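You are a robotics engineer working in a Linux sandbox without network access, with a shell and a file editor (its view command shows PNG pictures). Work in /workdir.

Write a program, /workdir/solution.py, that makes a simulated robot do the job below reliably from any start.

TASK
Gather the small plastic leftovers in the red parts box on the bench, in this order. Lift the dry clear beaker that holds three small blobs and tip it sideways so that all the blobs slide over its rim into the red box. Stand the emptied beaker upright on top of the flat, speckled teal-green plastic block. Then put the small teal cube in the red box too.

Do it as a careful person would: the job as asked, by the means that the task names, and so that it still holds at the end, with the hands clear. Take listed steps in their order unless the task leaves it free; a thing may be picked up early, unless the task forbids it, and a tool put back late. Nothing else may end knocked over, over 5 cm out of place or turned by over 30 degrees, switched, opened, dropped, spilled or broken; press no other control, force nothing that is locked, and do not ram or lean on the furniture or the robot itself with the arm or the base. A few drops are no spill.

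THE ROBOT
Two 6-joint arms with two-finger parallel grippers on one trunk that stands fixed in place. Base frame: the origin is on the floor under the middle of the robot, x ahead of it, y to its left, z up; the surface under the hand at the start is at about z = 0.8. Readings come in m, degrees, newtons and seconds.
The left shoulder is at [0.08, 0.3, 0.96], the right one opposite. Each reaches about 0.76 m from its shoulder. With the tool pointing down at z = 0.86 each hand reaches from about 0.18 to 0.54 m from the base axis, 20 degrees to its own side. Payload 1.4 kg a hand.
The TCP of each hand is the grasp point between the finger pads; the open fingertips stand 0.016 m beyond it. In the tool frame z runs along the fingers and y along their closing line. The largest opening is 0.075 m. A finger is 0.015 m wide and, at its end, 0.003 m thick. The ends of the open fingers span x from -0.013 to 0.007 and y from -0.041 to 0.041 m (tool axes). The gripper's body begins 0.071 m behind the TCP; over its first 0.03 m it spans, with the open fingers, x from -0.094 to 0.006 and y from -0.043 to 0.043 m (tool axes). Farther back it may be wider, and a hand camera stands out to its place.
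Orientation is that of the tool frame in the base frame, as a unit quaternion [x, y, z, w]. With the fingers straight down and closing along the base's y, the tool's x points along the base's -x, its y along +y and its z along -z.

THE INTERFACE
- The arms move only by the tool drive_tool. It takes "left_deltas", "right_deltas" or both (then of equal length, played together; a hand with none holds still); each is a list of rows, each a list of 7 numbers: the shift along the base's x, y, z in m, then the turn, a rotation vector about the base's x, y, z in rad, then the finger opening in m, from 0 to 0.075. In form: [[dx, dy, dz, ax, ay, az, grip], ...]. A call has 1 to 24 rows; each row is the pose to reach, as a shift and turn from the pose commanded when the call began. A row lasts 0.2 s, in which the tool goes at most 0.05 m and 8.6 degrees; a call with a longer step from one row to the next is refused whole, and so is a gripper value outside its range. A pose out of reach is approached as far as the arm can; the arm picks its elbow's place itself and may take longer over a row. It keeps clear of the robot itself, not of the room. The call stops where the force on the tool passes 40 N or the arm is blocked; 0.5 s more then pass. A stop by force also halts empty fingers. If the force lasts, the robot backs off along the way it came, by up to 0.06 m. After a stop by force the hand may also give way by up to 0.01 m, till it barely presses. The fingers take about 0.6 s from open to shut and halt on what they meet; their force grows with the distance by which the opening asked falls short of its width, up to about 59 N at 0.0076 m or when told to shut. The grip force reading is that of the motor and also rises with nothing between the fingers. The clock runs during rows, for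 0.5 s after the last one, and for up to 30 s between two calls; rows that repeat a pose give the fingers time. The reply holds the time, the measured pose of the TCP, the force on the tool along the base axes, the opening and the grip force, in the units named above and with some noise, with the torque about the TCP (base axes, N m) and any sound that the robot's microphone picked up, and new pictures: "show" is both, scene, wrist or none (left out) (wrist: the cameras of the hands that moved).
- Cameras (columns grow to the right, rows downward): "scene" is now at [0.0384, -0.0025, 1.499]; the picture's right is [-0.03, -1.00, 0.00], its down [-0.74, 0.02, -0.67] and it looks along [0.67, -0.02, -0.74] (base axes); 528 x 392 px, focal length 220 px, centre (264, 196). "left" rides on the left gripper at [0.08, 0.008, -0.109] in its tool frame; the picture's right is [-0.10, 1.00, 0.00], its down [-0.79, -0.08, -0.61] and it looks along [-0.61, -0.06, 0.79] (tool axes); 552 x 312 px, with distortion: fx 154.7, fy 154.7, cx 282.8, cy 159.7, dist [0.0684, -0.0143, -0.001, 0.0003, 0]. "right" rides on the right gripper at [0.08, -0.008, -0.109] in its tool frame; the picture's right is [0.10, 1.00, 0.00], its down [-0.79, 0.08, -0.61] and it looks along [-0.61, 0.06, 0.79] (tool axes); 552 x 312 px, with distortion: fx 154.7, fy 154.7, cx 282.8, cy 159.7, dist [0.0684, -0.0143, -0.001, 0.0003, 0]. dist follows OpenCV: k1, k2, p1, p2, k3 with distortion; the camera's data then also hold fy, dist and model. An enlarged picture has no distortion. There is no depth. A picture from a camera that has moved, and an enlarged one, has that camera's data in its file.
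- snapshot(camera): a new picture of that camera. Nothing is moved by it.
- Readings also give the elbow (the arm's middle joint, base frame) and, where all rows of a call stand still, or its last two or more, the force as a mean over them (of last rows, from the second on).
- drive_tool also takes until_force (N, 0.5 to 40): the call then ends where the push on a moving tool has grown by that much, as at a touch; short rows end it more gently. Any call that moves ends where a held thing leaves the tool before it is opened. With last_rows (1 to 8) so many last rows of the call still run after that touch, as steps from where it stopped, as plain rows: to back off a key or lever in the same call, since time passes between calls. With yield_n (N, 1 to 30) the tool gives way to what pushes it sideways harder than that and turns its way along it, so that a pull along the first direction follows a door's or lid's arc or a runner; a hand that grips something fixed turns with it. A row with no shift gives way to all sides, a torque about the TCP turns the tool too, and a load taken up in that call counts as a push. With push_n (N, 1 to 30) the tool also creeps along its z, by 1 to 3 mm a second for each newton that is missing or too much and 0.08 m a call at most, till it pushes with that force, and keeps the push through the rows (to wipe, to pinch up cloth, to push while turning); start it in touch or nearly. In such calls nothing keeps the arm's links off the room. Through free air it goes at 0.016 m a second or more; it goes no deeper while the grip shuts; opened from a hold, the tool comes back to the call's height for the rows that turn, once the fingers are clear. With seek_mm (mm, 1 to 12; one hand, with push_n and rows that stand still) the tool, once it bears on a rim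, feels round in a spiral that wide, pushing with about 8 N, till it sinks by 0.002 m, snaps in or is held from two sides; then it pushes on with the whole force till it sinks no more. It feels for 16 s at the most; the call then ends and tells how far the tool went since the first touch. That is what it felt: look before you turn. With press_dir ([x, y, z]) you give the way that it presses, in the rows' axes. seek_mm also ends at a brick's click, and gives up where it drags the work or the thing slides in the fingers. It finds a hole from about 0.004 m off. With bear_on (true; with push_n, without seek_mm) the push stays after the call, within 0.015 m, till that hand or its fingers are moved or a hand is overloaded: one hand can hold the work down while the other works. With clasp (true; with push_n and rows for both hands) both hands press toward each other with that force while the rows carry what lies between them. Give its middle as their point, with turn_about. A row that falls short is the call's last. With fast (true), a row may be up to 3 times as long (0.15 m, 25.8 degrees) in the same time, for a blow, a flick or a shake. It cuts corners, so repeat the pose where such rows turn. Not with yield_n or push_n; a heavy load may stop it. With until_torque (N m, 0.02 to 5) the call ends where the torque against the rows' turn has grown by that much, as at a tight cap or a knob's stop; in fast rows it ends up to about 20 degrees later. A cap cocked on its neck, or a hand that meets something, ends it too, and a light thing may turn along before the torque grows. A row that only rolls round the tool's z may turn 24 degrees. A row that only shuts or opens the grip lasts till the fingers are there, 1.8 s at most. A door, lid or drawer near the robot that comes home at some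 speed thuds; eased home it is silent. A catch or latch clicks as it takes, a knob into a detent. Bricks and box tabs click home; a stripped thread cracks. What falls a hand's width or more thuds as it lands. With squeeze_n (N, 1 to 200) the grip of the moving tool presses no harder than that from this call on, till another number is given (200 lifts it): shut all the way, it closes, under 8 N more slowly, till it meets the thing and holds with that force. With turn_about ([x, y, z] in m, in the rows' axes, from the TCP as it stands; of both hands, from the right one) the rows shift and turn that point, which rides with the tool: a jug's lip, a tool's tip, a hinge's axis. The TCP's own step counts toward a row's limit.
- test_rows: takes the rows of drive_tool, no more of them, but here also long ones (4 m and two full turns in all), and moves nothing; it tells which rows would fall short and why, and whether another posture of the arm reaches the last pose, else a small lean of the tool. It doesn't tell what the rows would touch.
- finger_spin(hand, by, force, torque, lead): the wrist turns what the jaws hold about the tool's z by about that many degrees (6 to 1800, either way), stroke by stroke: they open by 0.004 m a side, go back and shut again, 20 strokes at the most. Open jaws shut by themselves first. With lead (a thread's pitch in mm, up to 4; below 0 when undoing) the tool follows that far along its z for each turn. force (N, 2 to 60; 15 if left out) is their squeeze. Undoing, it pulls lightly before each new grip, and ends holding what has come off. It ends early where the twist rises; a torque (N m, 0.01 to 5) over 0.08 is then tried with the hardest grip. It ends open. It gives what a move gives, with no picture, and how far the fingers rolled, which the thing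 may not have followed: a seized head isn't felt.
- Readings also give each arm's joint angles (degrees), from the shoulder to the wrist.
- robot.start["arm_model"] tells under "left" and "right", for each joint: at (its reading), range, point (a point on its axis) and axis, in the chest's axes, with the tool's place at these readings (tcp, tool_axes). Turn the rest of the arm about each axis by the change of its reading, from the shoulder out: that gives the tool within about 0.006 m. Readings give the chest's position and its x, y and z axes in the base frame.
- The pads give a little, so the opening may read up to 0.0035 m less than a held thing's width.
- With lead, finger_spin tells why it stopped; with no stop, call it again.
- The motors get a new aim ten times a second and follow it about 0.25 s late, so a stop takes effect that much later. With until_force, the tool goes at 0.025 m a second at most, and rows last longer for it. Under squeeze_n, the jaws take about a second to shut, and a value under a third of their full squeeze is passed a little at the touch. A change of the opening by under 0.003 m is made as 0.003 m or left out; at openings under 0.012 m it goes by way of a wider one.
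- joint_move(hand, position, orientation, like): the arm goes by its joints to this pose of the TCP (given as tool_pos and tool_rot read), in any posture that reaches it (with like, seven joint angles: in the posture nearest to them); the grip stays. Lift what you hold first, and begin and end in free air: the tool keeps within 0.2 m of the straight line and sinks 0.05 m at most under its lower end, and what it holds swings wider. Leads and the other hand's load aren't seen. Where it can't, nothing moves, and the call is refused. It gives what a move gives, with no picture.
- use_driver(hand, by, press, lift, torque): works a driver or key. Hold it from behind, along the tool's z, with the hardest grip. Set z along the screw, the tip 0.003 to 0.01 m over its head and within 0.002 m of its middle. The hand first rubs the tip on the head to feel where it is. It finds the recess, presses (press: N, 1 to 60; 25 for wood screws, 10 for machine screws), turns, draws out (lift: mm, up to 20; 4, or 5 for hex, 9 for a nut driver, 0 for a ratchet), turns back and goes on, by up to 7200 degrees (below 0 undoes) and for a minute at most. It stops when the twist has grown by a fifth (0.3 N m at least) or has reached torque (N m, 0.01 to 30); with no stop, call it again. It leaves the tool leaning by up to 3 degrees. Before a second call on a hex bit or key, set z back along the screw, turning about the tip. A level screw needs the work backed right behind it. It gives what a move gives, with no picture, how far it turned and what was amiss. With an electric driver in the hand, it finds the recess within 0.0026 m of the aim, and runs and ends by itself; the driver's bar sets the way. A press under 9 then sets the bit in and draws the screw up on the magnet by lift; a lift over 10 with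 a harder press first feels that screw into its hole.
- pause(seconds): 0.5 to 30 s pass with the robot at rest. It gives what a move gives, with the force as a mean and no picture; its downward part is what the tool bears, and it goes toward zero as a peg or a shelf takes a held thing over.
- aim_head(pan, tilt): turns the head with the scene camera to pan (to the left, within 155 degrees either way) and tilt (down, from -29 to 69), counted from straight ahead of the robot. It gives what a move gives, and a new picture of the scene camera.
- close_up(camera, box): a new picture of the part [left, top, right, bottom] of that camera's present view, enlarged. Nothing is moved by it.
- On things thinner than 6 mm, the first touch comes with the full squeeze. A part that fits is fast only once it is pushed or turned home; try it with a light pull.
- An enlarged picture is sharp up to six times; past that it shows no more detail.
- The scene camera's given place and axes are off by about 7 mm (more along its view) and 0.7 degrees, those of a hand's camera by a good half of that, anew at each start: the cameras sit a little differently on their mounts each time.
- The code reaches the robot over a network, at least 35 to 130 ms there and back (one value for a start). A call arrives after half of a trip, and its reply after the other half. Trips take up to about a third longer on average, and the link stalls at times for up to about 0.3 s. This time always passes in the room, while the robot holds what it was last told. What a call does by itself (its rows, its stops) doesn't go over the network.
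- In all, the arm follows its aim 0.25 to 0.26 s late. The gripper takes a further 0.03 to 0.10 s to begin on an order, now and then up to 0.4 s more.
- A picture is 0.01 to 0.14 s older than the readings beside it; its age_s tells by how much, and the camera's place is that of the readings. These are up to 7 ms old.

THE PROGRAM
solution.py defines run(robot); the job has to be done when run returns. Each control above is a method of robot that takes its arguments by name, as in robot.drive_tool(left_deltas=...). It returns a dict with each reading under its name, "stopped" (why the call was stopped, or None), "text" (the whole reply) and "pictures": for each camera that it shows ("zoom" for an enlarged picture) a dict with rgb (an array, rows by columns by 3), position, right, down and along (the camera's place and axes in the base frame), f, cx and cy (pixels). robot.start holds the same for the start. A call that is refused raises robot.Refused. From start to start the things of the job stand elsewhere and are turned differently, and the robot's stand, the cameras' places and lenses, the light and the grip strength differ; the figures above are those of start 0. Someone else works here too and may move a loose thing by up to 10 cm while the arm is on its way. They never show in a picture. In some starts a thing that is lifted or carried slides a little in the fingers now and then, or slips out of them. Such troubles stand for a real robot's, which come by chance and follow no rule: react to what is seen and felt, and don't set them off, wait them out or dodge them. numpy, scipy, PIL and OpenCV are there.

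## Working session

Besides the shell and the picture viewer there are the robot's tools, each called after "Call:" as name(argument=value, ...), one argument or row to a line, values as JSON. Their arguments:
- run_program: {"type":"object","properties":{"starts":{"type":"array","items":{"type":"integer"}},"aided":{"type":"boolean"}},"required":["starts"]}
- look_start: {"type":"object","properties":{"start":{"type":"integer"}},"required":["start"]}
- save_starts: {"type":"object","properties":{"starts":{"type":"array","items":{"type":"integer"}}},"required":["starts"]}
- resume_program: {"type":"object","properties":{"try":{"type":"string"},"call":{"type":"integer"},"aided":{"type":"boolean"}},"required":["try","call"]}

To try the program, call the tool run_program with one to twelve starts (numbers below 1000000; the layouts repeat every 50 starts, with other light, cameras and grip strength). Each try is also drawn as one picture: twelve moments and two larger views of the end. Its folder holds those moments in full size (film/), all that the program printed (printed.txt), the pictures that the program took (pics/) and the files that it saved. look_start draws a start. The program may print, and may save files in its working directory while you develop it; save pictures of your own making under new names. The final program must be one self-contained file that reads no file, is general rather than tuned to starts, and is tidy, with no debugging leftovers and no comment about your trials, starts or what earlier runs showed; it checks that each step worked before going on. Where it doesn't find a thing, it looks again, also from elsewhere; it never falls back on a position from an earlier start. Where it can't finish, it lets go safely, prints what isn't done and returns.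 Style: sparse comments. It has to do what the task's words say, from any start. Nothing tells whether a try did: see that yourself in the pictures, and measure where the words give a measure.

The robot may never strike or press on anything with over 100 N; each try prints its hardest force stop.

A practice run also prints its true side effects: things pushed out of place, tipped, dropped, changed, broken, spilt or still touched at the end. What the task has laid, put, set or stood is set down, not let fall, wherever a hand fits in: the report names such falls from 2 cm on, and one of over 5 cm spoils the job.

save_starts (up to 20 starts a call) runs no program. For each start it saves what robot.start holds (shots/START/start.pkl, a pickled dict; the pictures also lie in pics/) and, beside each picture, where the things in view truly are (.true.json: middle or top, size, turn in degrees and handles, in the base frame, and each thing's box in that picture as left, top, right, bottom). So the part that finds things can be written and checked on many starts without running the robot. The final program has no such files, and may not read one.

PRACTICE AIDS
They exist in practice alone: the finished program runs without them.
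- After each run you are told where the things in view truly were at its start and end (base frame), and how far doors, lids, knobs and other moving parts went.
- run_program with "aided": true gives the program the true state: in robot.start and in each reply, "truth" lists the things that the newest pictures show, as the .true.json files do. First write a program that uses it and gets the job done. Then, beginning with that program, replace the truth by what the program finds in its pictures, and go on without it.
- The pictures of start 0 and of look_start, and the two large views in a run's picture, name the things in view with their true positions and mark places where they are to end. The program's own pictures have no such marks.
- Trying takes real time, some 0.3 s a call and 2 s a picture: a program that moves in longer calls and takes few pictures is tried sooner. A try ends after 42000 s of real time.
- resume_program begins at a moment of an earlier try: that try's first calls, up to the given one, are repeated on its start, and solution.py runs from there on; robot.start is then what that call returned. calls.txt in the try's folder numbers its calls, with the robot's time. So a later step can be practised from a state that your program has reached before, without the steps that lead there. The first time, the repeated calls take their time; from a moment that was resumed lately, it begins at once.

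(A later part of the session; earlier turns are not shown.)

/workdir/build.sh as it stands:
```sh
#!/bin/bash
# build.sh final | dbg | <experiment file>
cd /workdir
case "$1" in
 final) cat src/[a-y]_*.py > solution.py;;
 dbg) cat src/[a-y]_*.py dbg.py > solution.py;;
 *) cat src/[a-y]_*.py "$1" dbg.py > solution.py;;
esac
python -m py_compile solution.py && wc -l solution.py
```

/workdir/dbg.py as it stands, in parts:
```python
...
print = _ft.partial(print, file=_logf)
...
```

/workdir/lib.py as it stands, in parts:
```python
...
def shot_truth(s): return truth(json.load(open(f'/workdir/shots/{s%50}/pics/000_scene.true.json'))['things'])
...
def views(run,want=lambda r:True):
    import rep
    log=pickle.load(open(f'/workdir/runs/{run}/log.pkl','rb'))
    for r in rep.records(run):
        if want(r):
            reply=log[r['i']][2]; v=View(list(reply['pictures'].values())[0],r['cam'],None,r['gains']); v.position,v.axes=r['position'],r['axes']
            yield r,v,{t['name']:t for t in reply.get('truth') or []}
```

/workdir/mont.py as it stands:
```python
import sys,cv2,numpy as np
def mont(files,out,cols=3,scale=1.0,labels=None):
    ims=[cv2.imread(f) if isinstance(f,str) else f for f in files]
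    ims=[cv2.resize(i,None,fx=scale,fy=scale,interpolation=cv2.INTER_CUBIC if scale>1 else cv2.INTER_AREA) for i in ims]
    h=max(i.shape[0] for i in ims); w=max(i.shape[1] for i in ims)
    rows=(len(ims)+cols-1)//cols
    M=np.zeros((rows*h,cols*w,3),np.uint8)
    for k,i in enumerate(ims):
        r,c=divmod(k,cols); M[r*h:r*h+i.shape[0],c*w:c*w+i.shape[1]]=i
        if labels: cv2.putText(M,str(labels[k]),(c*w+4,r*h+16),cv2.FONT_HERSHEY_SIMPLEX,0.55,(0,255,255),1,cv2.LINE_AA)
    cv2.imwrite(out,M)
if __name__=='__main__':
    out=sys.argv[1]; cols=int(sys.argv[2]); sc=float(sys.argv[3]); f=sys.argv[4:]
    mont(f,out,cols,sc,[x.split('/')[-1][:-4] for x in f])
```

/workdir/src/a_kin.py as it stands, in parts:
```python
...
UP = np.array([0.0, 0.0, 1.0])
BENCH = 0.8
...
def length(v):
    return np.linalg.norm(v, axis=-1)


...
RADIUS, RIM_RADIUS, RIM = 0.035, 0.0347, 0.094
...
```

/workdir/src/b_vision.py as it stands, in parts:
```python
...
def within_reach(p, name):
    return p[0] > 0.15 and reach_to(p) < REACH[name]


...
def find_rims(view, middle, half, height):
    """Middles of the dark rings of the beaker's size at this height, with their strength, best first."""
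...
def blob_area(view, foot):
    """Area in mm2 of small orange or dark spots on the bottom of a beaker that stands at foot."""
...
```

```bash
cd /workdir && cat src/e_arm.py dbg.py t36.py; cat sm.py
```

```text
# ---------------------------------------------------------------- motion

PARKED = np.array([-25.0, -10.0, 95.0, 65.0, 90.0, 0.0])
ROW_SHIFT, ROW_TURN, ROW_JOINTS = 0.04, 7.0, np.array([5.0, 4.0, 4.5, 7.0, 7.0, 7.0])
FRICTION = np.array([0.12, 0.7, 0.45, 0.38, 0.26, 0.18])
LEAST_ELBOW = 25.0


class Setback(Exception):
    """A step did not work out; the job goes on from a fresh survey."""


class Arm:
    """Moves one hand to true poses. Every move starts from the measured pose."""

    def __init__(self, job, hand):
        self.job, self.belief, self.hand = job, job.belief, hand
        self.grip = OPEN
        self.command, self.sag = self.posture(), np.zeros(6)

    def reading(self, key):
        return self.job.readings[f"{self.hand}_{key}"]

    def read_pose(self):
        return np.array(self.reading("tool_pos"), float), Rotation.from_quat(self.reading("tool_rot")).as_matrix()

    def posture(self):
        return joints(self.hand, *self.read_pose())

    def pose(self):
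        return self.belief.true_pose(self.hand, *self.read_pose())

    def send(self, rows, goal, **options):
        reply = self.job.robot.drive_tool(**{self.hand + "_deltas": rows}, **options)
        self.job.readings.update(reply)
        lead = goal - self.posture()
        trouble = reply["stopped"] or np.abs(lead).max() > 7 and "it fell short"
        if trouble or "out of reach" in reply["text"]:
            self.command, self.sag = self.posture(), np.zeros(6)
        else:
            self.command, self.sag = goal, np.clip(self.sag, lead - FRICTION, lead + FRICTION)
        if trouble:
            raise Setback(f"the {self.hand} arm did not finish its move ({trouble})")

    def commands(self, path):
        """Joint commands that lead each joint by its friction, so that the readings follow the path."""
        drawn_in = np.outer(np.maximum(LEAST_ELBOW - path[:, 2], 0), [0, -0.5, 1, -0.5, 0, 0])
        path = np.r_[[self.posture()], np.clip(path + drawn_in, JOINT_LO + 1, JOINT_HI - 1)]
        leads = [self.command - path[0]]
        for step in np.diff(path, axis=0):
            leads.append(np.clip(leads[-1] + 7 * step, self.sag - FRICTION, self.sag + FRICTION))
        return (path + leads)[1:]

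    def play(self, commands, pace=1.0, rest=1):
        """Runs through a dense list of joint commands."""
        path = np.r_[[self.command], commands]
        p, R = forward(self.hand, path)
        steps = np.max([length(np.diff(p, axis=0)) / ROW_SHIFT, length(turn_between(R[:-1], R[1:])) / ROW_TURN,
                        np.abs(np.diff(path, axis=0) / ROW_JOINTS).max(1)], 0)
        clock = np.r_[0, np.cumsum(steps + 1e-9)] / pace
        ticks = np.r_[np.linspace(0, clock[-1], int(np.ceil(clock[-1])) + 1), [clock[-1]] * rest]
        path = np.stack([np.interp(ticks, clock, joint) for joint in path.T], 1)
        p, R = forward(self.hand, path)
        for first in range(0, len(p) - 1, 24):
            part = slice(first + 1, first + 25)
            rows = np.c_[p[part] - p[first], np.radians(turn_between(R[first], R[part]))]
            self.send([[*row, self.grip] for row in rows.tolist()], path[part][-1])

    def follow(self, p, R, **options):
        self.play(self.commands(self.belief.read_joints(self.hand, p, R)), **options)

    def line(self, p, R=None, **options):
        p0, R0 = self.pose()
        t = np.linspace(0, 1, 41)[1:, None]
        self.follow(p0 + t * (p - p0), turn(t * turn_between(R0, R0 if R is None else R)) @ R0, **options)

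    def settle(self, p, R, tolerance):
        """Takes up what the soft joints lag; the tolerance is ahead, sideways and upward of the fingers."""
        side = R[:, 1] * [1, 1, 0] / length(R[:2, 1])
        for _ in range(3):
            now, turned = self.pose()
            miss = np.abs(np.stack([np.cross(side, UP), side, UP]) @ (p - now))
            if np.all(miss < tolerance) and length(turn_between(turned, R)) < 1.5:
                return
            self.line(p, R, pace=0.3, rest=2)
        if length(self.pose()[0] - p) > 0.012:
            raise Setback(f"the {self.hand} hand does not get to its place")

    def swing(self, goal, room, spheres, **options):
        """Goes to these joint readings, arching over what stands in the way."""
        t = np.linspace(0, 1, 61)[:, None]
        straight = self.posture() * (1 - t) + goal * t
        arch = np.minimum(1, 5 * np.minimum(t, 1 - t)) * [0, -1, 0, 1, 0, 0]
        paths = np.clip(straight + np.array([0, 4, 8, 14, 20, 28])[:, None, None] * arch, JOINT_LO, JOINT_HI)
        clear = room.clearance(self.hand, *self.belief.true_pose(self.hand, *forward(self.hand, paths)), spheres)
        needed = np.minimum(0.04, np.minimum(clear[0, 0] + 0.15 * t, clear[0, -1] + 0.15 * (1 - t)) - 0.004)[:, 0]
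        self.play(self.commands(paths[np.argmax(np.minimum(clear - needed, 0).min(1)), 1:]), **options)

    def travel(self, p, R, room, spheres, **options):
        self.swing(self.belief.read_joints(self.hand, p, R), room, spheres, **options)

    def above(self, p, R, height):
        """The point this high over p, drawn in where the reach asks for that."""
        back = np.arange(0, 0.1, 0.005)
        goals = p + height * UP - back[:, None] * heading(azimuth(p - shoulder(self.hand)))
        return goals[np.argmin(strain(self.belief, self.hand, goals, np.stack([R] * len(back))) + 100 * back)]

    def rise(self, height):
        p, R = self.pose()
        if p[2] < height:
            self.line(self.above(p, R, height - p[2]), pace=0.6)

    def lower(self, depth, step=0.004):
        """Goes straight down in short steps until the hand stays behind because its load is borne."""
        p, R = self.pose()
        drops = step / 4 * np.arange(1, 4 * int(depth / step) + 1)
        path = self.commands(self.belief.read_joints(self.hand, p - np.outer(drops, UP), np.stack([R] * len(drops))))
        heights = [np.inf, p[2]]
        for commands in path.reshape(-1, 4, 6):
            self.play(commands, pace=0.15, rest=1)
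            heights.append(self.pose()[0][2])
            if heights[-3] - heights[-1] < 0.7 * step:
                return
        raise Setback(f"the {self.hand} hand finds nothing to set its load on")

    def set_grip(self, opening, **options):
        self.grip, self.sag = opening, np.zeros(6)
        self.send([[0.0] * 6 + [opening]] * 5, self.command, **options)


import pickle as _pickle, functools as _ft, traceback as _tb
_real_print = print
_logf = open("log.txt", "w", buffering=1)
print = _ft.partial(print, file=_logf)
np.set_printoptions(precision=4, suppress=True, linewidth=200)


class _Proxy:
    def __init__(s, robot):
        s._r = robot; s.start = robot.start; s.Refused = robot.Refused; s.log = [("start", {}, robot.start)]
    def __getattr__(s, name):
        def call(**kw):
            try:
                r = getattr(s._r, name)(**kw)
            except s._r.Refused as e:
                print("REFUSED", name, e); s.log.append((name, kw, str(e))); raise
            s.log.append((name, kw, r))
            if name == "drive_tool":
                h = "left" if "left_deltas" in kw else "right"; rows = kw[h + "_deltas"]
                print(f"#{len(s.log)-1} t{r['time_s']} {h[0]} n{len(rows)} d{np.round(np.array(rows[-1][:3])*1000,1)} p{r[h+'_tool_pos']} q{np.round(np.delete(r[h+'_joint angles'],2)).astype(int)} F{r[h+'_wrist_force']} gap {r[h+'_finger_gap']} {r[h+'_grasp_force']}", r["stopped"] or "")
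            else:
                print(f"#{len(s.log)-1} {name}")
            return r
        return call


def _wrap(cls, name, after):
    f = getattr(cls, name) if cls else globals()[name]
    def g(*a, **k):
        r = f(*a, **k); after(r, *a, **k); return r
    setattr(cls, name, g) if cls else globals().__setitem__(name, g)


_wrap(Belief, "agreement", lambda r, b, v, n: print("  agree", {k: np.round(x, 2).tolist() for k, x in r.items()}, "J", np.round(b[v.camera + " joints"], 1) if v.camera in SIDE else "", "L", np.round(b[v.camera + " local"] * [1, 1, 1, 1e3, 1e3, 1e3], 1) if v.camera in SIDE else ""))
_wrap(Job, "survey", lambda r, j: print("  survey", {n: np.round(j.belief[n], 3).tolist() for n in j.standing}, j.belief.beaker_base, j.stood))
_wrap(Job, "plan_beaker", lambda r, j, h: print("  plan_beaker", r))
_wrap(Arm, "settle", lambda r, a, p, R, *x, **k: print("  settled", np.round((a.pose()[0] - p) * 1000, 1), "side", round((a.pose()[0] - p) @ R[:, 1] * 1000, 1), np.round(turn_between(R, a.pose()[1]), 1)))
_wrap(None, "plan_stow", lambda r, b, *a: print("  stow", round(r[0], 1), np.round(unplaced(r[1], b["box"]), 3), np.round(r[2][:, 2], 2)))
_pp = plan_pour
def plan_pour(b, *a):
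    r = _pp(b, *a)
    if _tb.extract_stack()[-2].name != "plan_beaker": print("  pour", round(r[0], 1), np.round(unplaced(r[1].lip, b["box"]), 3), np.round(r[1][1:]))
    return r
_wrap(None, "fit_glass", lambda r, v, foot, axes, *a: print("  glass", np.round((r[0] + .066 * r[1][:, 2] - foot - .066 * axes[:, 2]) @ axes * 1000, 1), "tilt", round(np.degrees(np.arccos(r[1][2, 2])), 1), "clarity", round(r[2], 2)))
_wrap(Job, "measure_hold", lambda r, j, v: print("  hold", np.round(j.hold.at * 1000, 1), round(j.hold.pitch, 1)))
_wrap(None, "lasting_spot", lambda r, *a: print("  spot", round(r, 2)))
for _n in ("take_beaker", "pour", "stand_beaker", "take_cube", "stow_cube"):
    def _mk(n):
        f = getattr(Job, n)
        def g(*a, **k):
            print("==", n); return f(*a, **k)
        setattr(Job, n, g)
    _mk(_n)
_run = run


def run(robot):
    p = _Proxy(robot)
    try:
        _run(p)
        _real_print(" | ".join(l.strip() for l in open("log.txt") if l.startswith(("Setback", "Not done")))[:400])
    except Exception:
        _tb.print_exc(file=_logf); _real_print(_tb.format_exc()[-600:])
    finally:
        if type(robot).__name__ != "Replay":
            _pickle.dump(p.log, open("log.pkl", "wb"))
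from lib import *
import re
tot=0;seen=0
for d in sorted(sum([glob.glob(f'runs/{a}_start*') for a in sys.argv[1:]],[])):
    if not os.path.exists(d+'/log.pkl'): continue
    L=pickle.load(open(d+'/log.pkl','rb')); txt=open(d+'/log.txt').read()
    po=re.findall(r'  pour \S+ \[(.*)\] \[(.*)\]',txt)
    if not po: continue
    blobs=[]; box=None
    for n,k,r in L:
        if isinstance(r,dict):
            for t in r.get('truth') or []:
                if t['name']=='red parts box': box=np.r_[t['centre'][:2],t['yaw']]
                if 'blob' in t['name']:
                    key=tuple(np.round(t['size'],4)); c=np.array(t['centre'])
                    if c[2]>0.85: continue
                    blobs=[b for b in blobs if length(b[1]-c)>0.006]+[(key,c)]
    lip=np.array(po[0][0].split(),float); yaw,way,ang=np.array(po[0][1].split(),float)
    bel=re.findall(r"'box': \[([^\]]*)\]",txt)[0].split(','); byaw=float(bel[2])
    bx=box.copy(); bx[2]=box[2]+180*round((byaw-box[2])/180)
    dirn=heading(yaw+way-bx[2]); out=[]
    for key,c in blobs:
        u=unplaced(c,bx); rel=u-lip; m=(np.array([0.075,0.1])-np.abs(u[:2])).min()
        out.append(f"({rel@dirn*1e3:.0f},{rel@np.cross(UP,dirn)*1e3:.0f} z{u[2]*1e3:.0f}{' OUT' if m<0 else ''})")
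    tot+=3; seen+=len(blobs)
    print(d[5:].replace('start',''),f'w{way:.0f} z{lip[2]:.2f}',*out)
print(seen,tot)
import pickle,sys,glob,re,numpy as np
# one line per run: final truth relations + key numbers
for d in sorted(glob.glob(f'runs/{sys.argv[1]}_start*'),key=lambda s:int(s.split('start')[1])):
    L=pickle.load(open(d+'/log.pkl','rb')); txt=open(d+'/log.txt').read(); T={}; T0={}
    for n,k,r in L:
        if isinstance(r,dict):
            for t in r.get('truth') or []: T[t['name']]=t; T0.setdefault(t['name'],t)
    s=d[5:]
    if T:
        c=lambda n:np.array(T[n]['centre']); b=T['red parts box']; a=np.radians(b['yaw']); q=(c('test cube')-c('red parts box'))[:2]@np.array([[np.cos(a),-np.sin(a)],[np.sin(a),np.cos(a)]])
        s+=f" off {np.linalg.norm((c('lab beaker')-c('printed block'))[:2])*1e3:.0f} z{c('lab beaker')[2]} cube {np.round(q*1e3)} z{c('test cube')[2]} boxmv {np.linalg.norm(c('red parts box')-T0['red parts box']['centre'])*1e3:.0f}"
    f=lambda p:re.findall(p,txt)
    s+=f" spot {f(r'spot ([\d.]+)')} clar {min(map(float,f(r'clarity ([\d.]+)')),default=0)} pour {[x.split() for x in f(r'  pour .*\] \[(.*)\]')][-1:]} stow {f(r'  stow ([\d.]+)')[-1:]}".replace("'","")
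    print(s)
```

```bash
cd /workdir && ./build.sh dbg && ls runs | sed 's/.*start//' | sort -n | uniq | tr '\n' ' '
```

```text
1529 solution.py
0 1 2 3 4 5 6 7 8 9 10 11 12 13 14 15 16 17 18 19 20 21 22 23 24 25 26 27 28 29 30 31 32 33 34 35 36 37 38 39 51 54 56 57 58 59 60 61 62 63 77 78 81 82 83 86 88 110 132 
```

Call:
run_program(
  starts=[62,54,50,52,53,55,64,65,66,67],
  aided=true,
)

```text
start 62: the program ran to its end; ended at 165 s after 89 calls; force stops 0; side effects: none; picture: runs/030_start62/film.png
truly, at the start (base frame, m): lab beaker middle [0.533, 0.044, 0.847], turned 120.0 degrees; red parts box middle [0.634, -0.141, 0.83], turned -68.0 degrees; printed block middle [0.289, 0.142, 0.811], turned 102.0 degrees; test cube middle [0.319, -0.182, 0.812], turned -139.0 degrees; laptop lid middle [0.454, -0.436, 0.813], turned to -0.0 degrees (shut 0.0, open 125.0); laptop middle [0.454, -0.436, 0.805], turned -90.0 degrees; sponge middle [0.56, 0.18, 0.816]; printed bracket middle [0.571, -0.145, 0.821], turned -68.0 degrees; used print sheet middle [0.618, 0.375, 0.801], turned -90.0 degrees; cable comb middle [0.642, -0.16, 0.811], turned -43.0 degrees; printed bracket middle [0.682, -0.1, 0.821], turned -18.0 degrees; printed pot middle [0.655, 0.54, 0.822], turned -90.0 degrees; glue stick middle [0.76, 0.2, 0.848], turned -90.0 degrees; beaker of water middle [0.8, 0.285, 0.847], turned -90.0 degrees; printed gear middle [0.728, 0.535, 0.81], turned -90.0 degrees; sanding block middle [0.56, 0.715, 0.815], turned 0.0 degrees
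truly, at the end (base frame, m): lab beaker middle [0.291, 0.143, 0.869], turned 119.0 degrees; red parts box middle [0.634, -0.141, 0.83], turned -68.0 degrees; printed block middle [0.289, 0.142, 0.811], turned 102.0 degrees; test cube middle [0.62, -0.109, 0.815], turned -147.0 degrees; laptop lid middle [0.454, -0.436, 0.813], turned to -0.0 degrees (shut 0.0, open 125.0); laptop middle [0.454, -0.436, 0.805], turned -90.0 degrees; used print sheet middle [0.618, 0.375, 0.801], turned -90.0 degrees; sponge middle [0.56, 0.18, 0.816]; printed pot middle [0.655, 0.54, 0.822], turned -90.0 degrees; printed bracket middle [0.57, -0.145, 0.821], turned -67.0 degrees
truly, parts that move: laptop lid turns from 0 (shut) to 125 (open) degrees: -0 at the start, -0 to -0 on the way, -0 at the end; pliers handle turns from 0 (shut) to 28 (open) degrees: 0 at the start, 0 to 0 on the way, 0 at the end

start 54: the program ran to its end; ended at 169 s after 86 calls; force stops 0; side effects: none; picture: runs/030_start54/film.png
truly, at the start (base frame, m): lab beaker middle [0.44, 0.171, 0.847], turned 103.0 degrees; red parts box middle [0.548, -0.063, 0.83], turned 169.0 degrees; printed block middle [0.309, 0.103, 0.811], turned -41.0 degrees; test cube middle [0.272, -0.062, 0.812], turned 18.0 degrees; laptop lid middle [0.454, -0.386, 0.813], turned to -0.0 degrees (shut 0.0, open 125.0); laptop middle [0.454, -0.386, 0.805], turned -90.0 degrees; sponge middle [0.56, 0.23, 0.816]; printed bracket middle [0.556, -0.126, 0.821], turned -141.0 degrees; used print sheet middle [0.618, 0.425, 0.801], turned -90.0 degrees; cable comb middle [0.528, -0.059, 0.811], turned -166.0 degrees; printed bracket middle [0.579, -0.008, 0.821], turned 169.0 degrees;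 glue stick middle [0.76, 0.25, 0.848], turned -90.0 degrees; printed pot middle [0.655, 0.59, 0.822], turned -90.0 degrees; beaker of water middle [0.8, 0.335, 0.847], turned -90.0 degrees; printed gear middle [0.728, 0.585, 0.81], turned -90.0 degrees
truly, at the end (base frame, m): lab beaker middle [0.307, 0.103, 0.869], turned 87.0 degrees; red parts box middle [0.549, -0.063, 0.83], turned 169.0 degrees; purge blob middle [0.614, -0.02, 0.809], turned 174.0 degrees; purge blob middle [0.525, -0.079, 0.805], turned 39.0 degrees; purge blob middle [0.563, -0.067, 0.805], turned 149.0 degrees; printed block middle [0.309, 0.103, 0.811], turned -41.0 degrees; test cube middle [0.589, -0.071, 0.815], turned -21.0 degrees; laptop lid middle [0.454, -0.386, 0.813], turned to -0.0 degrees (shut 0.0, open 125.0); laptop middle [0.454, -0.386, 0.805], turned -90.0 degrees; sponge middle [0.56, 0.23, 0.816]; used print sheet middle [0.618, 0.425, 0.801], turned -90.0 degrees
truly, parts that move: laptop lid turns from 0 (shut) to 125 (open) degrees: -0 at the start, -0 to -0 on the way, -0 at the end; pliers handle turns from 0 (shut) to 28 (open) degrees: 0 at the start, 0 to 0 on the way, 0 at the end

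start 50: the program ran to its end; ended at 179 s after 89 calls; force stops 0; side effects: none; picture: runs/030_start50/film.png
truly, at the start (base frame, m): lab beaker middle [0.48, 0.078, 0.847], turned 28.0 degrees; red parts box middle [0.564, -0.099, 0.83], turned 88.0 degrees; printed block middle [0.425, 0.205, 0.811], turned -90.0 degrees; test cube middle [0.409, -0.16, 0.812], turned 172.0 degrees; laptop lid middle [0.454, -0.436, 0.813], turned to -0.0 degrees (shut 0.0, open 125.0); laptop middle [0.454, -0.436, 0.805], turned -90.0 degrees; sponge middle [0.56, 0.18, 0.816]; printed bracket middle [0.503, -0.117, 0.821], turned 138.0 degrees; used print sheet middle [0.618, 0.375, 0.801], turned -90.0 degrees; cable comb middle [0.565, -0.079, 0.811], turned 113.0 degrees; printed bracket middle [0.623, -0.121, 0.821], turned 88.0 degrees; printed pot middle [0.655, 0.54, 0.822], turned -90.0 degrees; glue stick middle [0.76, 0.2, 0.848], turned -90.0 degrees; beaker of water middle [0.8, 0.285, 0.847], turned -90.0 degrees; printed gear middle [0.728, 0.535, 0.81], turned -90.0 degrees
truly, at the end (base frame, m): lab beaker middle [0.422, 0.203, 0.869], turned 40.0 degrees; red parts box middle [0.564, -0.099, 0.83], turned 88.0 degrees; purge blob middle [0.595, -0.043, 0.805], turned 46.0 degrees; printed block middle [0.425, 0.205, 0.811], turned -90.0 degrees; test cube middle [0.517, -0.071, 0.815], turned -173.0 degrees; laptop lid middle [0.454, -0.436, 0.813], turned to -0.0 degrees (shut 0.0, open 125.0); laptop middle [0.454, -0.436, 0.805], turned -90.0 degrees; used print sheet middle [0.618, 0.375, 0.801], turned -90.0 degrees; sponge middle [0.56, 0.18, 0.816]; printed pot middle [0.655, 0.54, 0.822], turned -90.0 degrees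; printed bracket middle [0.503, -0.117, 0.821], turned 138.0 degrees
truly, parts that move: laptop lid turns from 0 (shut) to 125 (open) degrees: -0 at the start, -0 to -0 on the way, -0 at the end; pliers handle turns from 0 (shut) to 28 (open) degrees: 0 at the start, 0 to 0 on the way, 0 at the end

start 52: the program ran to its end; ended at 202 s after 102 calls; force stops 0; side effects: none; picture: runs/030_start52/film.png
truly, at the start (base frame, m): lab beaker middle [0.598, 0.044, 0.847], turned -53.0 degrees; red parts box middle [0.527, -0.136, 0.83], turned 172.0 degrees; printed block middle [0.413, 0.133, 0.811], turned -18.0 degrees; test cube middle [0.327, -0.119, 0.812], turned -131.0 degrees; laptop lid middle [0.504, -0.436, 0.813], turned to -0.0 degrees (shut 0.0, open 125.0); laptop middle [0.504, -0.436, 0.805], turned -90.0 degrees; printed bracket middle [0.539, -0.198, 0.821], turned -138.0 degrees; cable comb middle [0.507, -0.133, 0.811], turned -163.0 degrees; sponge middle [0.61, 0.18, 0.816]; printed bracket middle [0.555, -0.079, 0.821], turned 172.0 degrees; used print sheet middle [0.668, 0.375, 0.801], turned -90.0 degrees; printed pot middle [0.705, 0.54, 0.822], turned -90.0 degrees; glue stick middle [0.81, 0.2, 0.848], turned -90.0 degrees
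truly, at the end (base frame, m): lab beaker middle [0.411, 0.131, 0.869], turned 4.0 degrees; red parts box middle [0.527, -0.136, 0.83], turned 172.0 degrees; purge blob middle [0.514, -0.076, 0.805], turned 1.0 degrees; purge blob middle [0.522, -0.061, 0.805], turned 32.0 degrees; printed block middle [0.413, 0.133, 0.811], turned -18.0 degrees; test cube middle [0.484, -0.183, 0.815], turned 169.0 degrees; laptop lid middle [0.504, -0.436, 0.813], turned to -0.0 degrees (shut 0.0, open 125.0); laptop middle [0.504, -0.436, 0.805], turned -90.0 degrees; printed bracket middle [0.539, -0.198, 0.821], turned -138.0 degrees; cable comb middle [0.507, -0.133, 0.811], turned -164.0 degrees
truly, parts that move: laptop lid turns from 0 (shut) to 125 (open) degrees: -0 at the start, -0 to -0 on the way, -0 at the end; pliers handle turns from 0 (shut) to 28 (open) degrees: 0 at the start, 0 to 0 on the way, 0 at the end
Setback: the cube is not where it was

start 53: the program ran to its end; ended at 158 s after 83 calls; force stops 0; side effects: none; picture: runs/030_start53/film.png
truly, at the start (base frame, m): lab beaker middle [0.636, 0.125, 0.847], turned -30.0 degrees; red parts box middle [0.524, -0.068, 0.83], turned -166.0 degrees; printed block middle [0.444, 0.265, 0.811], turned 89.0 degrees; test cube middle [0.376, -0.002, 0.812], turned -93.0 degrees; laptop lid middle [0.504, -0.386, 0.813], turned to -0.0 degrees (shut 0.0, open 125.0); laptop middle [0.504, -0.386, 0.805], turned -90.0 degrees; sponge middle [0.61, 0.23, 0.816]; printed bracket middle [0.558, -0.121, 0.821], turned -116.0 degrees; cable comb middle [0.505, -0.073, 0.811], turned -141.0 degrees; used print sheet middle [0.668, 0.425, 0.801], turned -90.0 degrees; printed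 bracket middle [0.529, -0.005, 0.821], turned -166.0 degrees; glue stick middle [0.81, 0.25, 0.848], turned -90.0 degrees; printed pot middle [0.705, 0.59, 0.822], turned -90.0 degrees
truly, at the end (base frame, m): lab beaker middle [0.444, 0.263, 0.869], turned -18.0 degrees; red parts box middle [0.525, -0.068, 0.83], turned -166.0 degrees; printed block middle [0.444, 0.265, 0.811], turned 89.0 degrees; test cube middle [0.557, -0.059, 0.818], turned -77.0 degrees; laptop lid middle [0.504, -0.386, 0.813], turned to -0.0 degrees (shut 0.0, open 125.0); laptop middle [0.504, -0.386, 0.805], turned -90.0 degrees; sponge middle [0.61, 0.23, 0.816]; used print sheet middle [0.668, 0.425, 0.801], turned -90.0 degrees
truly, parts that move: laptop lid turns from 0 (shut) to 125 (open) degrees: -0 at the start, -0 to -0 on the way, -0 at the end; pliers handle turns from 0 (shut) to 28 (open) degrees: 0 at the start, 0 to 0 on the way, 0 at the end

start 55: the program ran to its end; ended at 162 s after 89 calls; force stops 0; side effects: none; picture: runs/030_start55/film.png
truly, at the start (base frame, m): lab beaker middle [0.578, 0.048, 0.847], turned -33.0 degrees; red parts box middle [0.635, -0.149, 0.83], turned 116.0 degrees; printed block middle [0.423, 0.222, 0.811], turned -113.0 degrees; test cube middle [0.398, -0.156, 0.812], turned -63.0 degrees; laptop lid middle [0.504, -0.436, 0.813], turned to -0.0 degrees (shut 0.0, open 125.0); laptop middle [0.504, -0.436, 0.805], turned -90.0 degrees; printed bracket middle [0.59, -0.193, 0.821], turned 166.0 degrees; sponge middle [0.61, 0.18, 0.816]; cable comb middle [0.626, -0.131, 0.811], turned 141.0 degrees; used print sheet middle [0.668, 0.375, 0.801], turned -90.0 degrees; printed bracket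 middle [0.698, -0.141, 0.821], turned 116.0 degrees; printed pot middle [0.705, 0.54, 0.822], turned -90.0 degrees; glue stick middle [0.81, 0.2, 0.848], turned -90.0 degrees
truly, at the end (base frame, m): lab beaker middle [0.421, 0.22, 0.869], turned 0.0 degrees; red parts box middle [0.636, -0.149, 0.83], turned 116.0 degrees; printed block middle [0.423, 0.222, 0.811], turned -113.0 degrees; test cube middle [0.589, -0.147, 0.815], turned -46.0 degrees; laptop lid middle [0.504, -0.436, 0.813], turned to -0.0 degrees (shut 0.0, open 125.0); laptop middle [0.504, -0.436, 0.805], turned -90.0 degrees; printed bracket middle [0.591, -0.193, 0.821], turned 166.0 degrees; used print sheet middle [0.668, 0.375, 0.801], turned -90.0 degrees; sponge middle [0.61, 0.18, 0.816]
truly, parts that move: laptop lid turns from 0 (shut) to 125 (open) degrees: -0 at the start, -0 to -0 on the way, -0 at the end; pliers handle turns from 0 (shut) to 28 (open) degrees: 0 at the start, 0 to 0 on the way, 0 at the end

start 64: the program ran to its end; ended at 170 s after 89 calls; force stops 0; side effects: none; picture: runs/030_start64/film.png
truly, at the start (base frame, m): lab beaker middle [0.464, -0.016, 0.847], turned -11.0 degrees; red parts box middle [0.475, -0.178, 0.83], turned 81.0 degrees; printed block middle [0.436, 0.206, 0.811], turned 88.0 degrees; test cube middle [0.373, 0.022, 0.812], turned -170.0 degrees; printed bracket middle [0.413, -0.188, 0.821], turned 131.0 degrees; laptop lid middle [0.454, -0.436, 0.813], turned to -0.0 degrees (shut 0.0, open 125.0); laptop middle [0.454, -0.436, 0.805], turned -90.0 degrees; printed bracket middle [0.531, -0.207, 0.821], turned 81.0 degrees; cable comb middle [0.478, -0.158, 0.811], turned 106.0 degrees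; sponge middle [0.56, 0.18, 0.816]; used print sheet middle [0.618, 0.375, 0.801], turned -90.0 degrees; printed pot middle [0.655, 0.54, 0.822], turned -90.0 degrees; glue stick middle [0.76, 0.2, 0.848], turned -90.0 degrees; beaker of water middle [0.8, 0.285, 0.847], turned -90.0 degrees; printed gear middle [0.728, 0.535, 0.81], turned -90.0 degrees
truly, at the end (base frame, m): lab beaker middle [0.434, 0.21, 0.869], turned 9.0 degrees; red parts box middle [0.475, -0.178, 0.83], turned 81.0 degrees; purge blob middle [0.443, -0.117, 0.809], turned 147.0 degrees; purge blob middle [0.431, -0.143, 0.809], turned 147.0 degrees; purge blob middle [0.444, -0.157, 0.805], turned 135.0 degrees; printed block middle [0.436, 0.206, 0.811], turned 88.0 degrees; test cube middle [0.518, -0.153, 0.815], turned -105.0 degrees; laptop lid middle [0.454, -0.436, 0.813], turned to -0.0 degrees (shut 0.0, open 125.0); laptop middle [0.454, -0.436, 0.805], turned -90.0 degrees; printed bracket middle [0.413, -0.189, 0.821], turned 130.0 degrees; printed bracket middle [0.531, -0.207, 0.821], turned 81.0 degrees; used print sheet middle [0.618, 0.375, 0.801], turned -90.0 degrees; cable comb middle [0.478, -0.158, 0.811], turned 106.0 degrees; sponge middle [0.56, 0.18, 0.816]; printed pot middle [0.655, 0.54, 0.822], turned -90.0 degrees
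truly, parts that move: laptop lid turns from 0 (shut) to 125 (open) degrees: -0 at the start, -0 to -0 on the way, -0 at the end; pliers handle turns from 0 (shut) to 28 (open) degrees: 0 at the start, 0 to 0 on the way, 0 at the end

start 65: the program ran to its end; ended at 234 s after 126 calls; force stops 0; side effects: none; picture: runs/030_start65/film.png
truly, at the start (base frame, m): lab beaker middle [0.654, 0.04, 0.847], turned -18.0 degrees; red parts box middle [0.578, -0.185, 0.83], turned 17.0 degrees; printed block middle [0.385, 0.069, 0.811], turned -64.0 degrees; test cube middle [0.353, -0.147, 0.812], turned -61.0 degrees; printed bracket middle [0.576, -0.248, 0.821], turned 17.0 degrees; printed bracket middle [0.542, -0.133, 0.821], turned 67.0 degrees; cable comb middle [0.597, -0.179, 0.811], turned 42.0 degrees; laptop lid middle [0.554, -0.486, 0.813], turned to -0.0 degrees (shut 0.0, open 125.0); laptop middle [0.554, -0.486, 0.805], turned -90.0 degrees; sponge middle [0.66, 0.13, 0.816]; used print sheet middle [0.718, 0.325, 0.801], turned -90.0 degrees; printed pot middle [0.755, 0.49, 0.822], turned -90.0 degrees
truly, at the end (base frame, m): lab beaker middle [0.386, 0.07, 0.869], turned 4.0 degrees; red parts box middle [0.58, -0.184, 0.83], turned 16.0 degrees; printed block middle [0.385, 0.069, 0.811], turned -64.0 degrees; test cube middle [0.601, -0.125, 0.815], turned -61.0 degrees; laptop lid middle [0.554, -0.486, 0.813], turned to -0.0 degrees (shut 0.0, open 125.0); laptop middle [0.554, -0.486, 0.805], turned -90.0 degrees; printed bracket middle [0.578, -0.247, 0.821], turned 16.0 degrees; printed bracket middle [0.544, -0.132, 0.821], turned 66.0 degrees; cable comb middle [0.599, -0.179, 0.811], turned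 41.0 degrees
truly, parts that move: laptop lid turns from 0 (shut) to 125 (open) degrees: -0 at the start, -0 to -0 on the way, -0 at the end; pliers handle turns from 0 (shut) to 28 (open) degrees: 0 at the start, 0 to 0 on the way, 0 at the end
Setback: cannot find the beaker | Setback: cannot find the beaker | Setback: cannot find the beaker

start 66: the program ran to its end; ended at 177 s after 94 calls; force stops 0; side effects: none; picture: runs/030_start66/film.png
truly, at the start (base frame, m): lab beaker middle [0.692, 0.016, 0.847], turned -169.0 degrees; red parts box middle [0.511, -0.173, 0.83], turned -79.0 degrees; printed block middle [0.431, 0.22, 0.811], turned 16.0 degrees; test cube middle [0.377, 0.02, 0.812], turned -153.0 degrees; printed bracket middle [0.448, -0.165, 0.821], turned -79.0 degrees; cable comb middle [0.515, -0.193, 0.811], turned -54.0 degrees; laptop lid middle [0.504, -0.436, 0.813], turned to -0.0 degrees (shut 0.0, open 125.0); laptop middle [0.504, -0.436, 0.805], turned -90.0 degrees; printed bracket middle [0.566, -0.142, 0.821], turned -29.0 degrees; sponge middle [0.61, 0.18, 0.816]; used print sheet middle [0.668, 0.375, 0.801], turned -90.0 degrees; printed pot middle [0.705, 0.54, 0.822], turned -90.0 degrees; glue stick middle [0.81, 0.2, 0.848], turned -90.0 degrees
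truly, at the end (base frame, m): lab beaker middle [0.429, 0.22, 0.869], turned -114.0 degrees; red parts box middle [0.511, -0.173, 0.83], turned -79.0 degrees; purge blob middle [0.487, -0.227, 0.808], turned -54.0 degrees; purge blob middle [0.476, -0.209, 0.805], turned 171.0 degrees; printed block middle [0.431, 0.22, 0.811], turned 16.0 degrees; test cube middle [0.56, -0.189, 0.815], turned 166.0 degrees; laptop lid middle [0.504, -0.436, 0.813], turned to -0.0 degrees (shut 0.0, open 125.0); laptop middle [0.504, -0.436, 0.805], turned -90.0 degrees; printed bracket middle [0.448, -0.165, 0.821], turned -78.0 degrees; cable comb middle [0.515, -0.193, 0.811], turned -54.0 degrees; used print sheet middle [0.668, 0.375, 0.801], turned -90.0 degrees
truly, parts that move: laptop lid turns from 0 (shut) to 125 (open) degrees: -0 at the start, -0 to -0 on the way, -0 at the end; pliers handle turns from 0 (shut) to 28 (open) degrees: 0 at the start, 0 to 0 on the way, 0 at the end

start 67: the program ran to its end; ended at 164 s after 86 calls; force stops 0; side effects: none; picture: runs/030_start67/film.png
truly, at the start (base frame, m): lab beaker middle [0.489, 0.065, 0.847], turned -144.0 degrees; red parts box middle [0.584, -0.103, 0.83], turned 180.0 degrees; printed block middle [0.322, 0.115, 0.811], turned -10.0 degrees; test cube middle [0.29, -0.041, 0.812], turned -102.0 degrees; laptop lid middle [0.454, -0.436, 0.813], turned to -0.0 degrees (shut 0.0, open 125.0); laptop middle [0.454, -0.436, 0.805], turned -90.0 degrees; sponge middle [0.56, 0.18, 0.816]; used print sheet middle [0.618, 0.375, 0.801], turned -90.0 degrees; printed bracket middle [0.604, -0.163, 0.821], turned -130.0 degrees; cable comb middle [0.564, -0.103, 0.811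], turned -155.0 degrees; printed bracket middle [0.604, -0.043, 0.821], turned 180.0 degrees; printed pot middle [0.655, 0.54, 0.822], turned -90.0 degrees; glue stick middle [0.76, 0.2, 0.848], turned -90.0 degrees; beaker of water middle [0.8, 0.285, 0.847], turned -90.0 degrees; printed gear middle [0.728, 0.535, 0.81], turned -90.0 degrees
truly, at the end (base frame, m): lab beaker middle [0.324, 0.116, 0.869], turned -113.0 degrees; red parts box middle [0.584, -0.103, 0.83], turned -180.0 degrees; printed block middle [0.322, 0.115, 0.811], turned -10.0 degrees; test cube middle [0.634, -0.09, 0.82], turned -174.0 degrees; laptop lid middle [0.454, -0.436, 0.813], turned to -0.0 degrees (shut 0.0, open 125.0); laptop middle [0.454, -0.436, 0.805], turned -90.0 degrees; used print sheet middle [0.618, 0.375, 0.801], turned -90.0 degrees; sponge middle [0.56, 0.18, 0.816]; printed pot middle [0.655, 0.54, 0.822], turned -90.0 degrees
truly, parts that move: laptop lid turns from 0 (shut) to 125 (open) degrees: -0 at the start, -0 to -0 on the way, -0 at the end; pliers handle turns from 0 (shut) to 28 (open) degrees: 0 at the start, 0 to 0 on the way, 0 at the end
```

```bash
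cd /workdir && export OMP_NUM_THREADS=1 OPENBLAS_NUM_THREADS=1; python t36.py 030; python sm.py 030; grep -n -E "Setback|survey|==|aim_head" runs/030_start65/log.txt | cut -c1-200
```

```text
030_50 w40 z0.08 (7,-54 z9) (73,-11 z5) (53,10 z5)
030_52 w20 z0.07 (61,-7 z5) (73,-20 z5) (80,-5 z5)
030_53 w40 z0.08 (99,-1 z5) (11,-21 z5) (89,-24 z5)
030_54 w50 z0.08 (25,23 z5) (61,6 z5)
030_55 w-40 z0.08 (86,-83 z5) (36,38 z9) (86,5 z8)
030_62 w-30 z0.08 (61,1 z5) (58,15 z8) (54,48 z5)
030_64 w20 z0.07 (71,-23 z9) (54,-1 z9) (35,-6 z5)
030_65 w-30 z0.07 (31,-34 z5) (83,-17 z5) (49,17 z21)
030_66 w-20 z0.07 (68,-25 z8) (66,14 z8) (46,9 z5)
030_67 w-40 z0.07 (62,27 z5) (94,-7 z5) (36,33 z8)
29 30
030_start50 off 4 z0.869 cube [26. 48.] z0.815 boxmv 0 spot [0.0] clar 0.45 pour [[62., 40., 130.]] stow [2.5]
030_start52 off 3 z0.869 cube [36. 53.] z0.815 boxmv 0 spot [0.15] clar 0.63 pour [[89., 20., 130.]] stow [2.1]
030_start53 off 2 z0.869 cube [-33.  -1.] z0.818 boxmv 1 spot [0.11] clar 0.59 pour [[2., 40., 130.]] stow [3.2]
030_start54 off 2 z0.869 cube [-41.   0.] z0.815 boxmv 1 spot [0.12] clar 0.61 pour [[-7., 50., 120.]] stow [2.2]
030_start55 off 3 z0.869 cube [22. 41.] z0.815 boxmv 1 spot [0.07] clar 0.48 pour [[-25., -40., 130.]] stow [3.1]
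030_start62 off 2 z0.869 cube [-35.  -1.] z0.815 boxmv 0 spot [0.07] clar 0.57 pour [[-44., -30., 130.]] stow [5.4]
030_start64 off 4 z0.869 cube [ 31. -39.] z0.815 boxmv 0 spot [0.05] clar 0.52 pour [[97., 20., 130.]] stow [1.8]
030_start65 off 1 z0.869 cube [36. 51.] z0.815 boxmv 2 spot [0.13] clar 0.54 pour [[-37., -30., 130.]] stow [1.9]
030_start66 off 2 z0.869 cube [25. 45.] z0.815 boxmv 0 spot [0.2] clar 0.59 pour [[-54., -20., 130.]] stow [2.6]
030_start67 off 2 z0.869 cube [-50. -13.] z0.82 boxmv 0 spot [0.1] clar 0.59 pour [[-20., -40., 130.]] stow [2.1]
6:#6 aim_head
8:#8 aim_head
10:#10 aim_head
18:Setback: cannot find the beaker
20:#19 aim_head
22:#21 aim_head
24:#23 aim_head
32:Setback: cannot find the beaker
34:#32 aim_head
36:#34 aim_head
38:#36 aim_head
46:Setback: cannot find the beaker
48:#45 aim_head
52:  survey {'box': [0.569, -0.183, 16.532], 'block': [0.379, 0.07, 115.483], 'cube': [0.346, -0.147, 29.335], 'beaker': [0.649, 0.04, 162.0]} 0.0 False
53:== take_beaker
83:== pour
105:== stand_beaker
135:  survey {'box': [0.567, -0.185, 16.49], 'block': [0.377, 0.068, 115.274], 'cube': [0.344, -0.148, 28.909], 'beaker': [0.38, 0.07, 183.0]} 0.022 True
136:== take_cube
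154:== stow_cube
180:  survey {'box': [0.568, -0.184, 16.087], 'block': [0.376, 0.068, 115.284], 'beaker': [0.38, 0.069, 183.0]} 0.022 True
```

View /workdir/runs/030_start65/film.png

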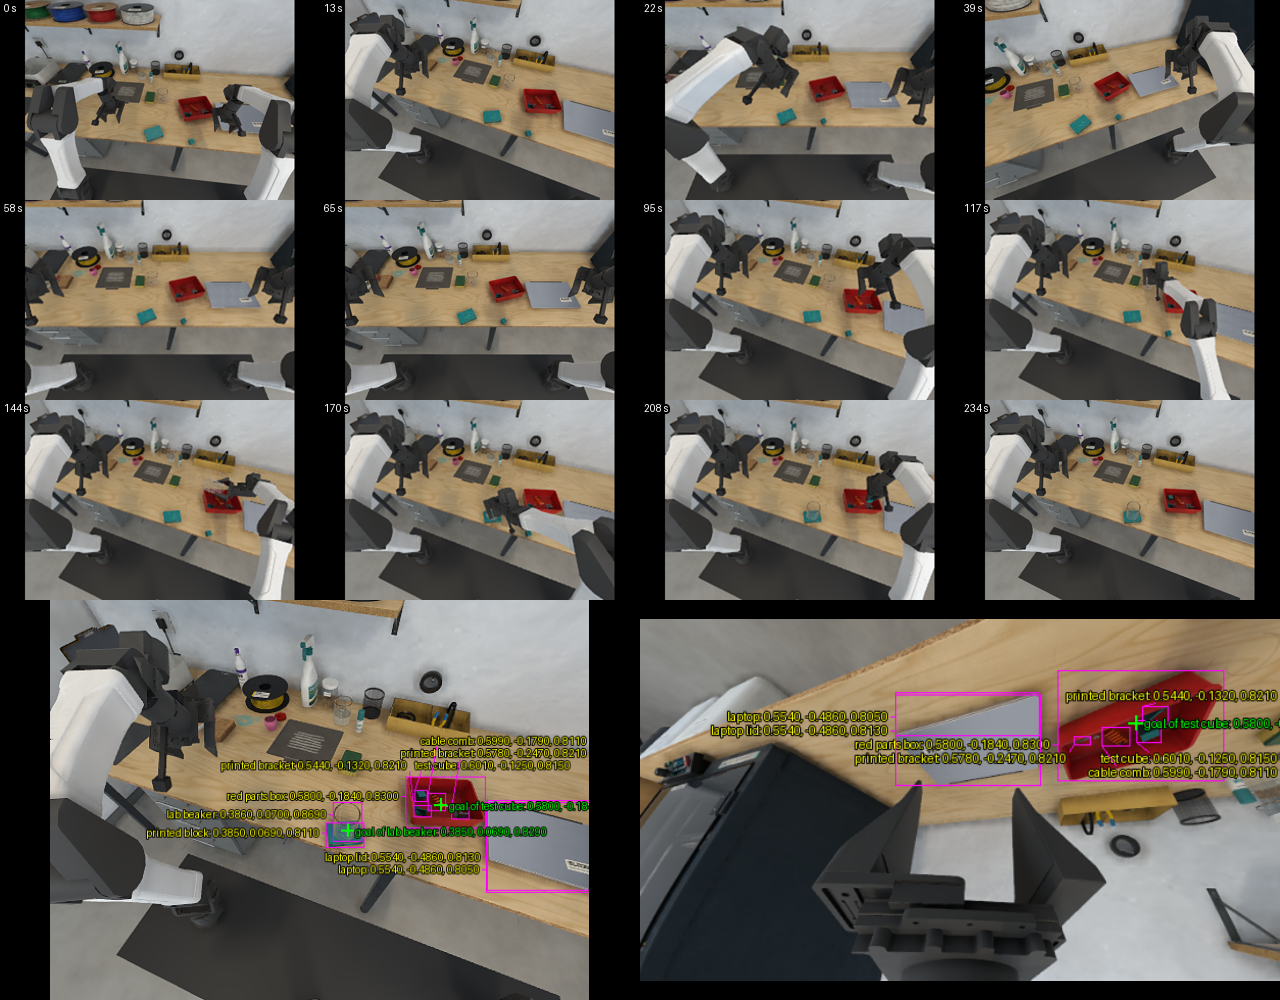

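```bash
cd /workdir && cat lib.py | head -60; cat pv.py; cat rep.py
```

```text
import glob,pickle,json,sys,os,time
for f in sorted(glob.glob('/workdir/src/[a-y]_*.py')): exec(compile(open(f).read(),f,'exec'))
from mont import mont
np.set_printoptions(precision=4,suppress=True,linewidth=200)
TN={'box':'red parts box','block':'printed block','cube':'test cube','beaker':'lab beaker'}
def truth(T):
    D={t['name']:t for t in T}
    return {k:np.array([*D[v]['centre'][:2],D[v]['yaw']+(180 if k=='beaker' else 0)]) for k,v in TN.items() if v in D}
def shot_truth(s): return truth(json.load(open(f'/workdir/shots/{s%50}/pics/000_scene.true.json'))['things'])
def bgr(v,S=1): return cv2.resize(np.nan_to_num(v.rgb[:,:,::-1]).astype(np.uint8),None,fx=S,fy=S,interpolation=cv2.INTER_CUBIC)
def dots(im,uv,S,col=(0,255,0),r=1):
    for u in uv*S:
        if np.isfinite(u).all() and np.abs(u).max()<5000: cv2.circle(im,(int(u[0]),int(u[1])),r,col,-1)
def show(b,v,names,S=1):
    im=bgr(v,S)
    for m in b.marks(v,names):
        uv=b.pixels(v,[m]); o=b.offsets(v,m,3); ok=np.abs(o)<1+0.0008*m[3]
        dots(im,uv[ok],S); dots(im,uv[~ok],S,(255,0,255))
    return im
def tool(r,h): return np.array(r[h+'_tool_pos']),Rotation.from_quat(r[h+'_tool_rot']).as_matrix()
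def perr(e,t,n):
    m={'box':180,'block':180,'cube':90,'beaker':360}[n]
    return np.round([*((e[:2]-t[:2])*1000),(e[2]-t[2]+m/2)%m-m/2],1)
def views(run,want=lambda r:True):
    import rep
    log=pickle.load(open(f'/workdir/runs/{run}/log.pkl','rb'))
    for r in rep.records(run):
        if want(r):
            reply=log[r['i']][2]; v=View(list(reply['pictures'].values())[0],r['cam'],None,r['gains']); v.position,v.axes=r['position'],r['axes']
            yield r,v,{t['name']:t for t in reply.get('truth') or []}
import pickle,sys,cv2,numpy as np
from mont import mont
# pv.py run cols scale calls...
L=pickle.load(open(f'runs/{sys.argv[1]}/log.pkl','rb')); cols=int(sys.argv[2]); sc=float(sys.argv[3])
sel=[int(a) for a in sys.argv[4:] if '-' not in a]+[i for a in sys.argv[4:] if '-' in a for i in range(int(a.split('-')[0]),int(a.split('-')[1])+1)]
ims=[];lab=[]
for i,(n,k,r) in enumerate(L):
    if i and isinstance(r,dict) and (not sel or i in sel):
        for c,p in (r.get('pictures') or {}).items():
            im=np.ascontiguousarray(p['rgb'][:,:,::-1])
            if k.get('camera') in('left','right'): im=np.ascontiguousarray(im[::-1,::-1])
            ims.append(im); lab.append(f"{i} {k.get('camera',c)}")
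mont(ims,'v/a.png',cols,sc,lab)
# replay a run with its own solution.py; returns records of each picture with corrected camera
import pickle,os,sys,numpy as np
class Refused(Exception): pass
class Replay:
    Refused=Refused
    def __init__(s,log): s.log=log; s.start=log[0][2]; s.i=0
    def __getattr__(s,name):
        def call(**kw):
            s.i+=1
            if s.i>=len(s.log): raise KeyboardInterrupt
            n,k,r=s.log[s.i]; assert n==name,(s.i,n,name)
            if isinstance(r,str): raise Refused(r)
            return r
        return call
def load(run):
    ns={}; cwd=os.getcwd(); src=open(f'/workdir/runs/{run}/solution.py').read()
    os.makedirs('/tmp/rep',exist_ok=True); os.chdir('/tmp/rep'); exec(compile(src,'sol','exec'),ns); os.chdir(cwd)
    return ns,Replay(pickle.load(open(f'/workdir/runs/{run}/log.pkl','rb')))
def records(run):
    f=f'/workdir/runs/{run}/rec.pkl'
    if os.path.exists(f): return pickle.load(open(f,'rb'))
    ns,rb=load(run); J=ns['Job']; recs=[]; views=[]
    def wrap(name):
        g=getattr(J,name)
        def w(job,*a,**k):
            v=g(job,*a,**k); cam=v.camera
            rec=dict(i=rb.i,kind=name,cam=cam,position=v.position,axes=v.axes,held=job.held,pitch=getattr(job,'pitch',None),hold=getattr(job,'hold',None) and tuple(job.hold),gains=job.gains[cam],
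                tool=job.arms[cam].pose() if cam!='scene' else None,things={n:job.belief[n].copy() for n in job.standing},base=job.belief.beaker_base)
            if name=='look': recs[:]=[r for r in recs if r['i']!=rb.i]
            recs.append(rec); return v
        setattr(J,name,w)
    for n in ('snapshot','close_up','look'): wrap(n)
    try: J(rb).work()
    except KeyboardInterrupt: pass
    pickle.dump(recs,open(f,'wb')); return recs
```

```bash
cd /workdir && export OMP_NUM_THREADS=1 OPENBLAS_NUM_THREADS=1; cat > t44.py <<'E'
# beaker detection margins in the views before the first grasp
from lib import *
import rep
for d in sorted(sum([glob.glob(f'runs/{a}') for a in sys.argv[1:]],[])):
    run=d[5:]; s=int(run.split('start')[1]); t=shot_truth(s)['beaker']; out=[]
    txt=open(d+'/log.txt').read(); import re
    last=int(re.findall(r'#(\d+)',txt.split('== take_beaker')[0])[-1])
    for r,v,T in views(run,lambda r:r['i']<=last-2):
        rims=find_rims(v,[0.52,0.0],0.42,BENCH+RIM)
        near=[(st,p) for st,p in rims if length(p[:2]-t[:2])<0.035]
        oth=[(round(float(st),2),blob_area(v,p-RIM*UP)) for st,p in rims if length(p[:2]-t[:2])>=0.035 and within_reach(p,'beaker')]
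        out.append(f"{r['i']}{r['cam'][0]}:"+(f"{near[0][0]:.2f}/{blob_area(v,near[0][1]-RIM*UP):.0f}" if near else '-')+(str(oth) if oth else ''))
    print(run,*out)
E
python t44.py '030_start*'; python pv.py 030_start65 3 1 5 7 9 11 14 46
```

```text
030_start50 5s:0.23/12[(0.12, np.float64(0.0)), (0.07, np.float64(0.0))] 7s:0.25/17[(0.11, np.float64(0.0)), (0.08, np.float64(0.0))]
030_start52 5s:0.22/30[(0.11, np.float64(0.0))]
030_start53 5s:0.25/33[(0.14, np.float64(0.0))]
030_start54 5s:0.22/62
030_start55 5s:0.25/45[(0.13, np.float64(0.0))]
030_start62 5s:0.26/56[(0.16, np.float64(0.0)), (0.08, np.float64(0.0))]
030_start64 5s:0.33/58[(0.17, np.float64(0.0)), (0.08, np.float64(0.0)), (0.06, np.float64(514.0))]
030_start65 5s:0.18/5 7s:0.21/10 9s:0.22/4 11s:0.13/0 13l:- 16r:- 18s:0.20/0 20s:0.20/0 22s:0.22/0 24s:0.13/0 26l:- 29r:- 31s:0.20/0 33s:0.21/0 35s:0.21/1 37s:0.13/0 39l:- 42r:- 44s:0.20/0 46s:0.21/18
030_start66 5s:0.25/42[(0.14, np.float64(0.0))]
030_start67 5s:0.30/46[(0.17, np.float64(0.0)), (0.09, np.float64(0.0))]
```

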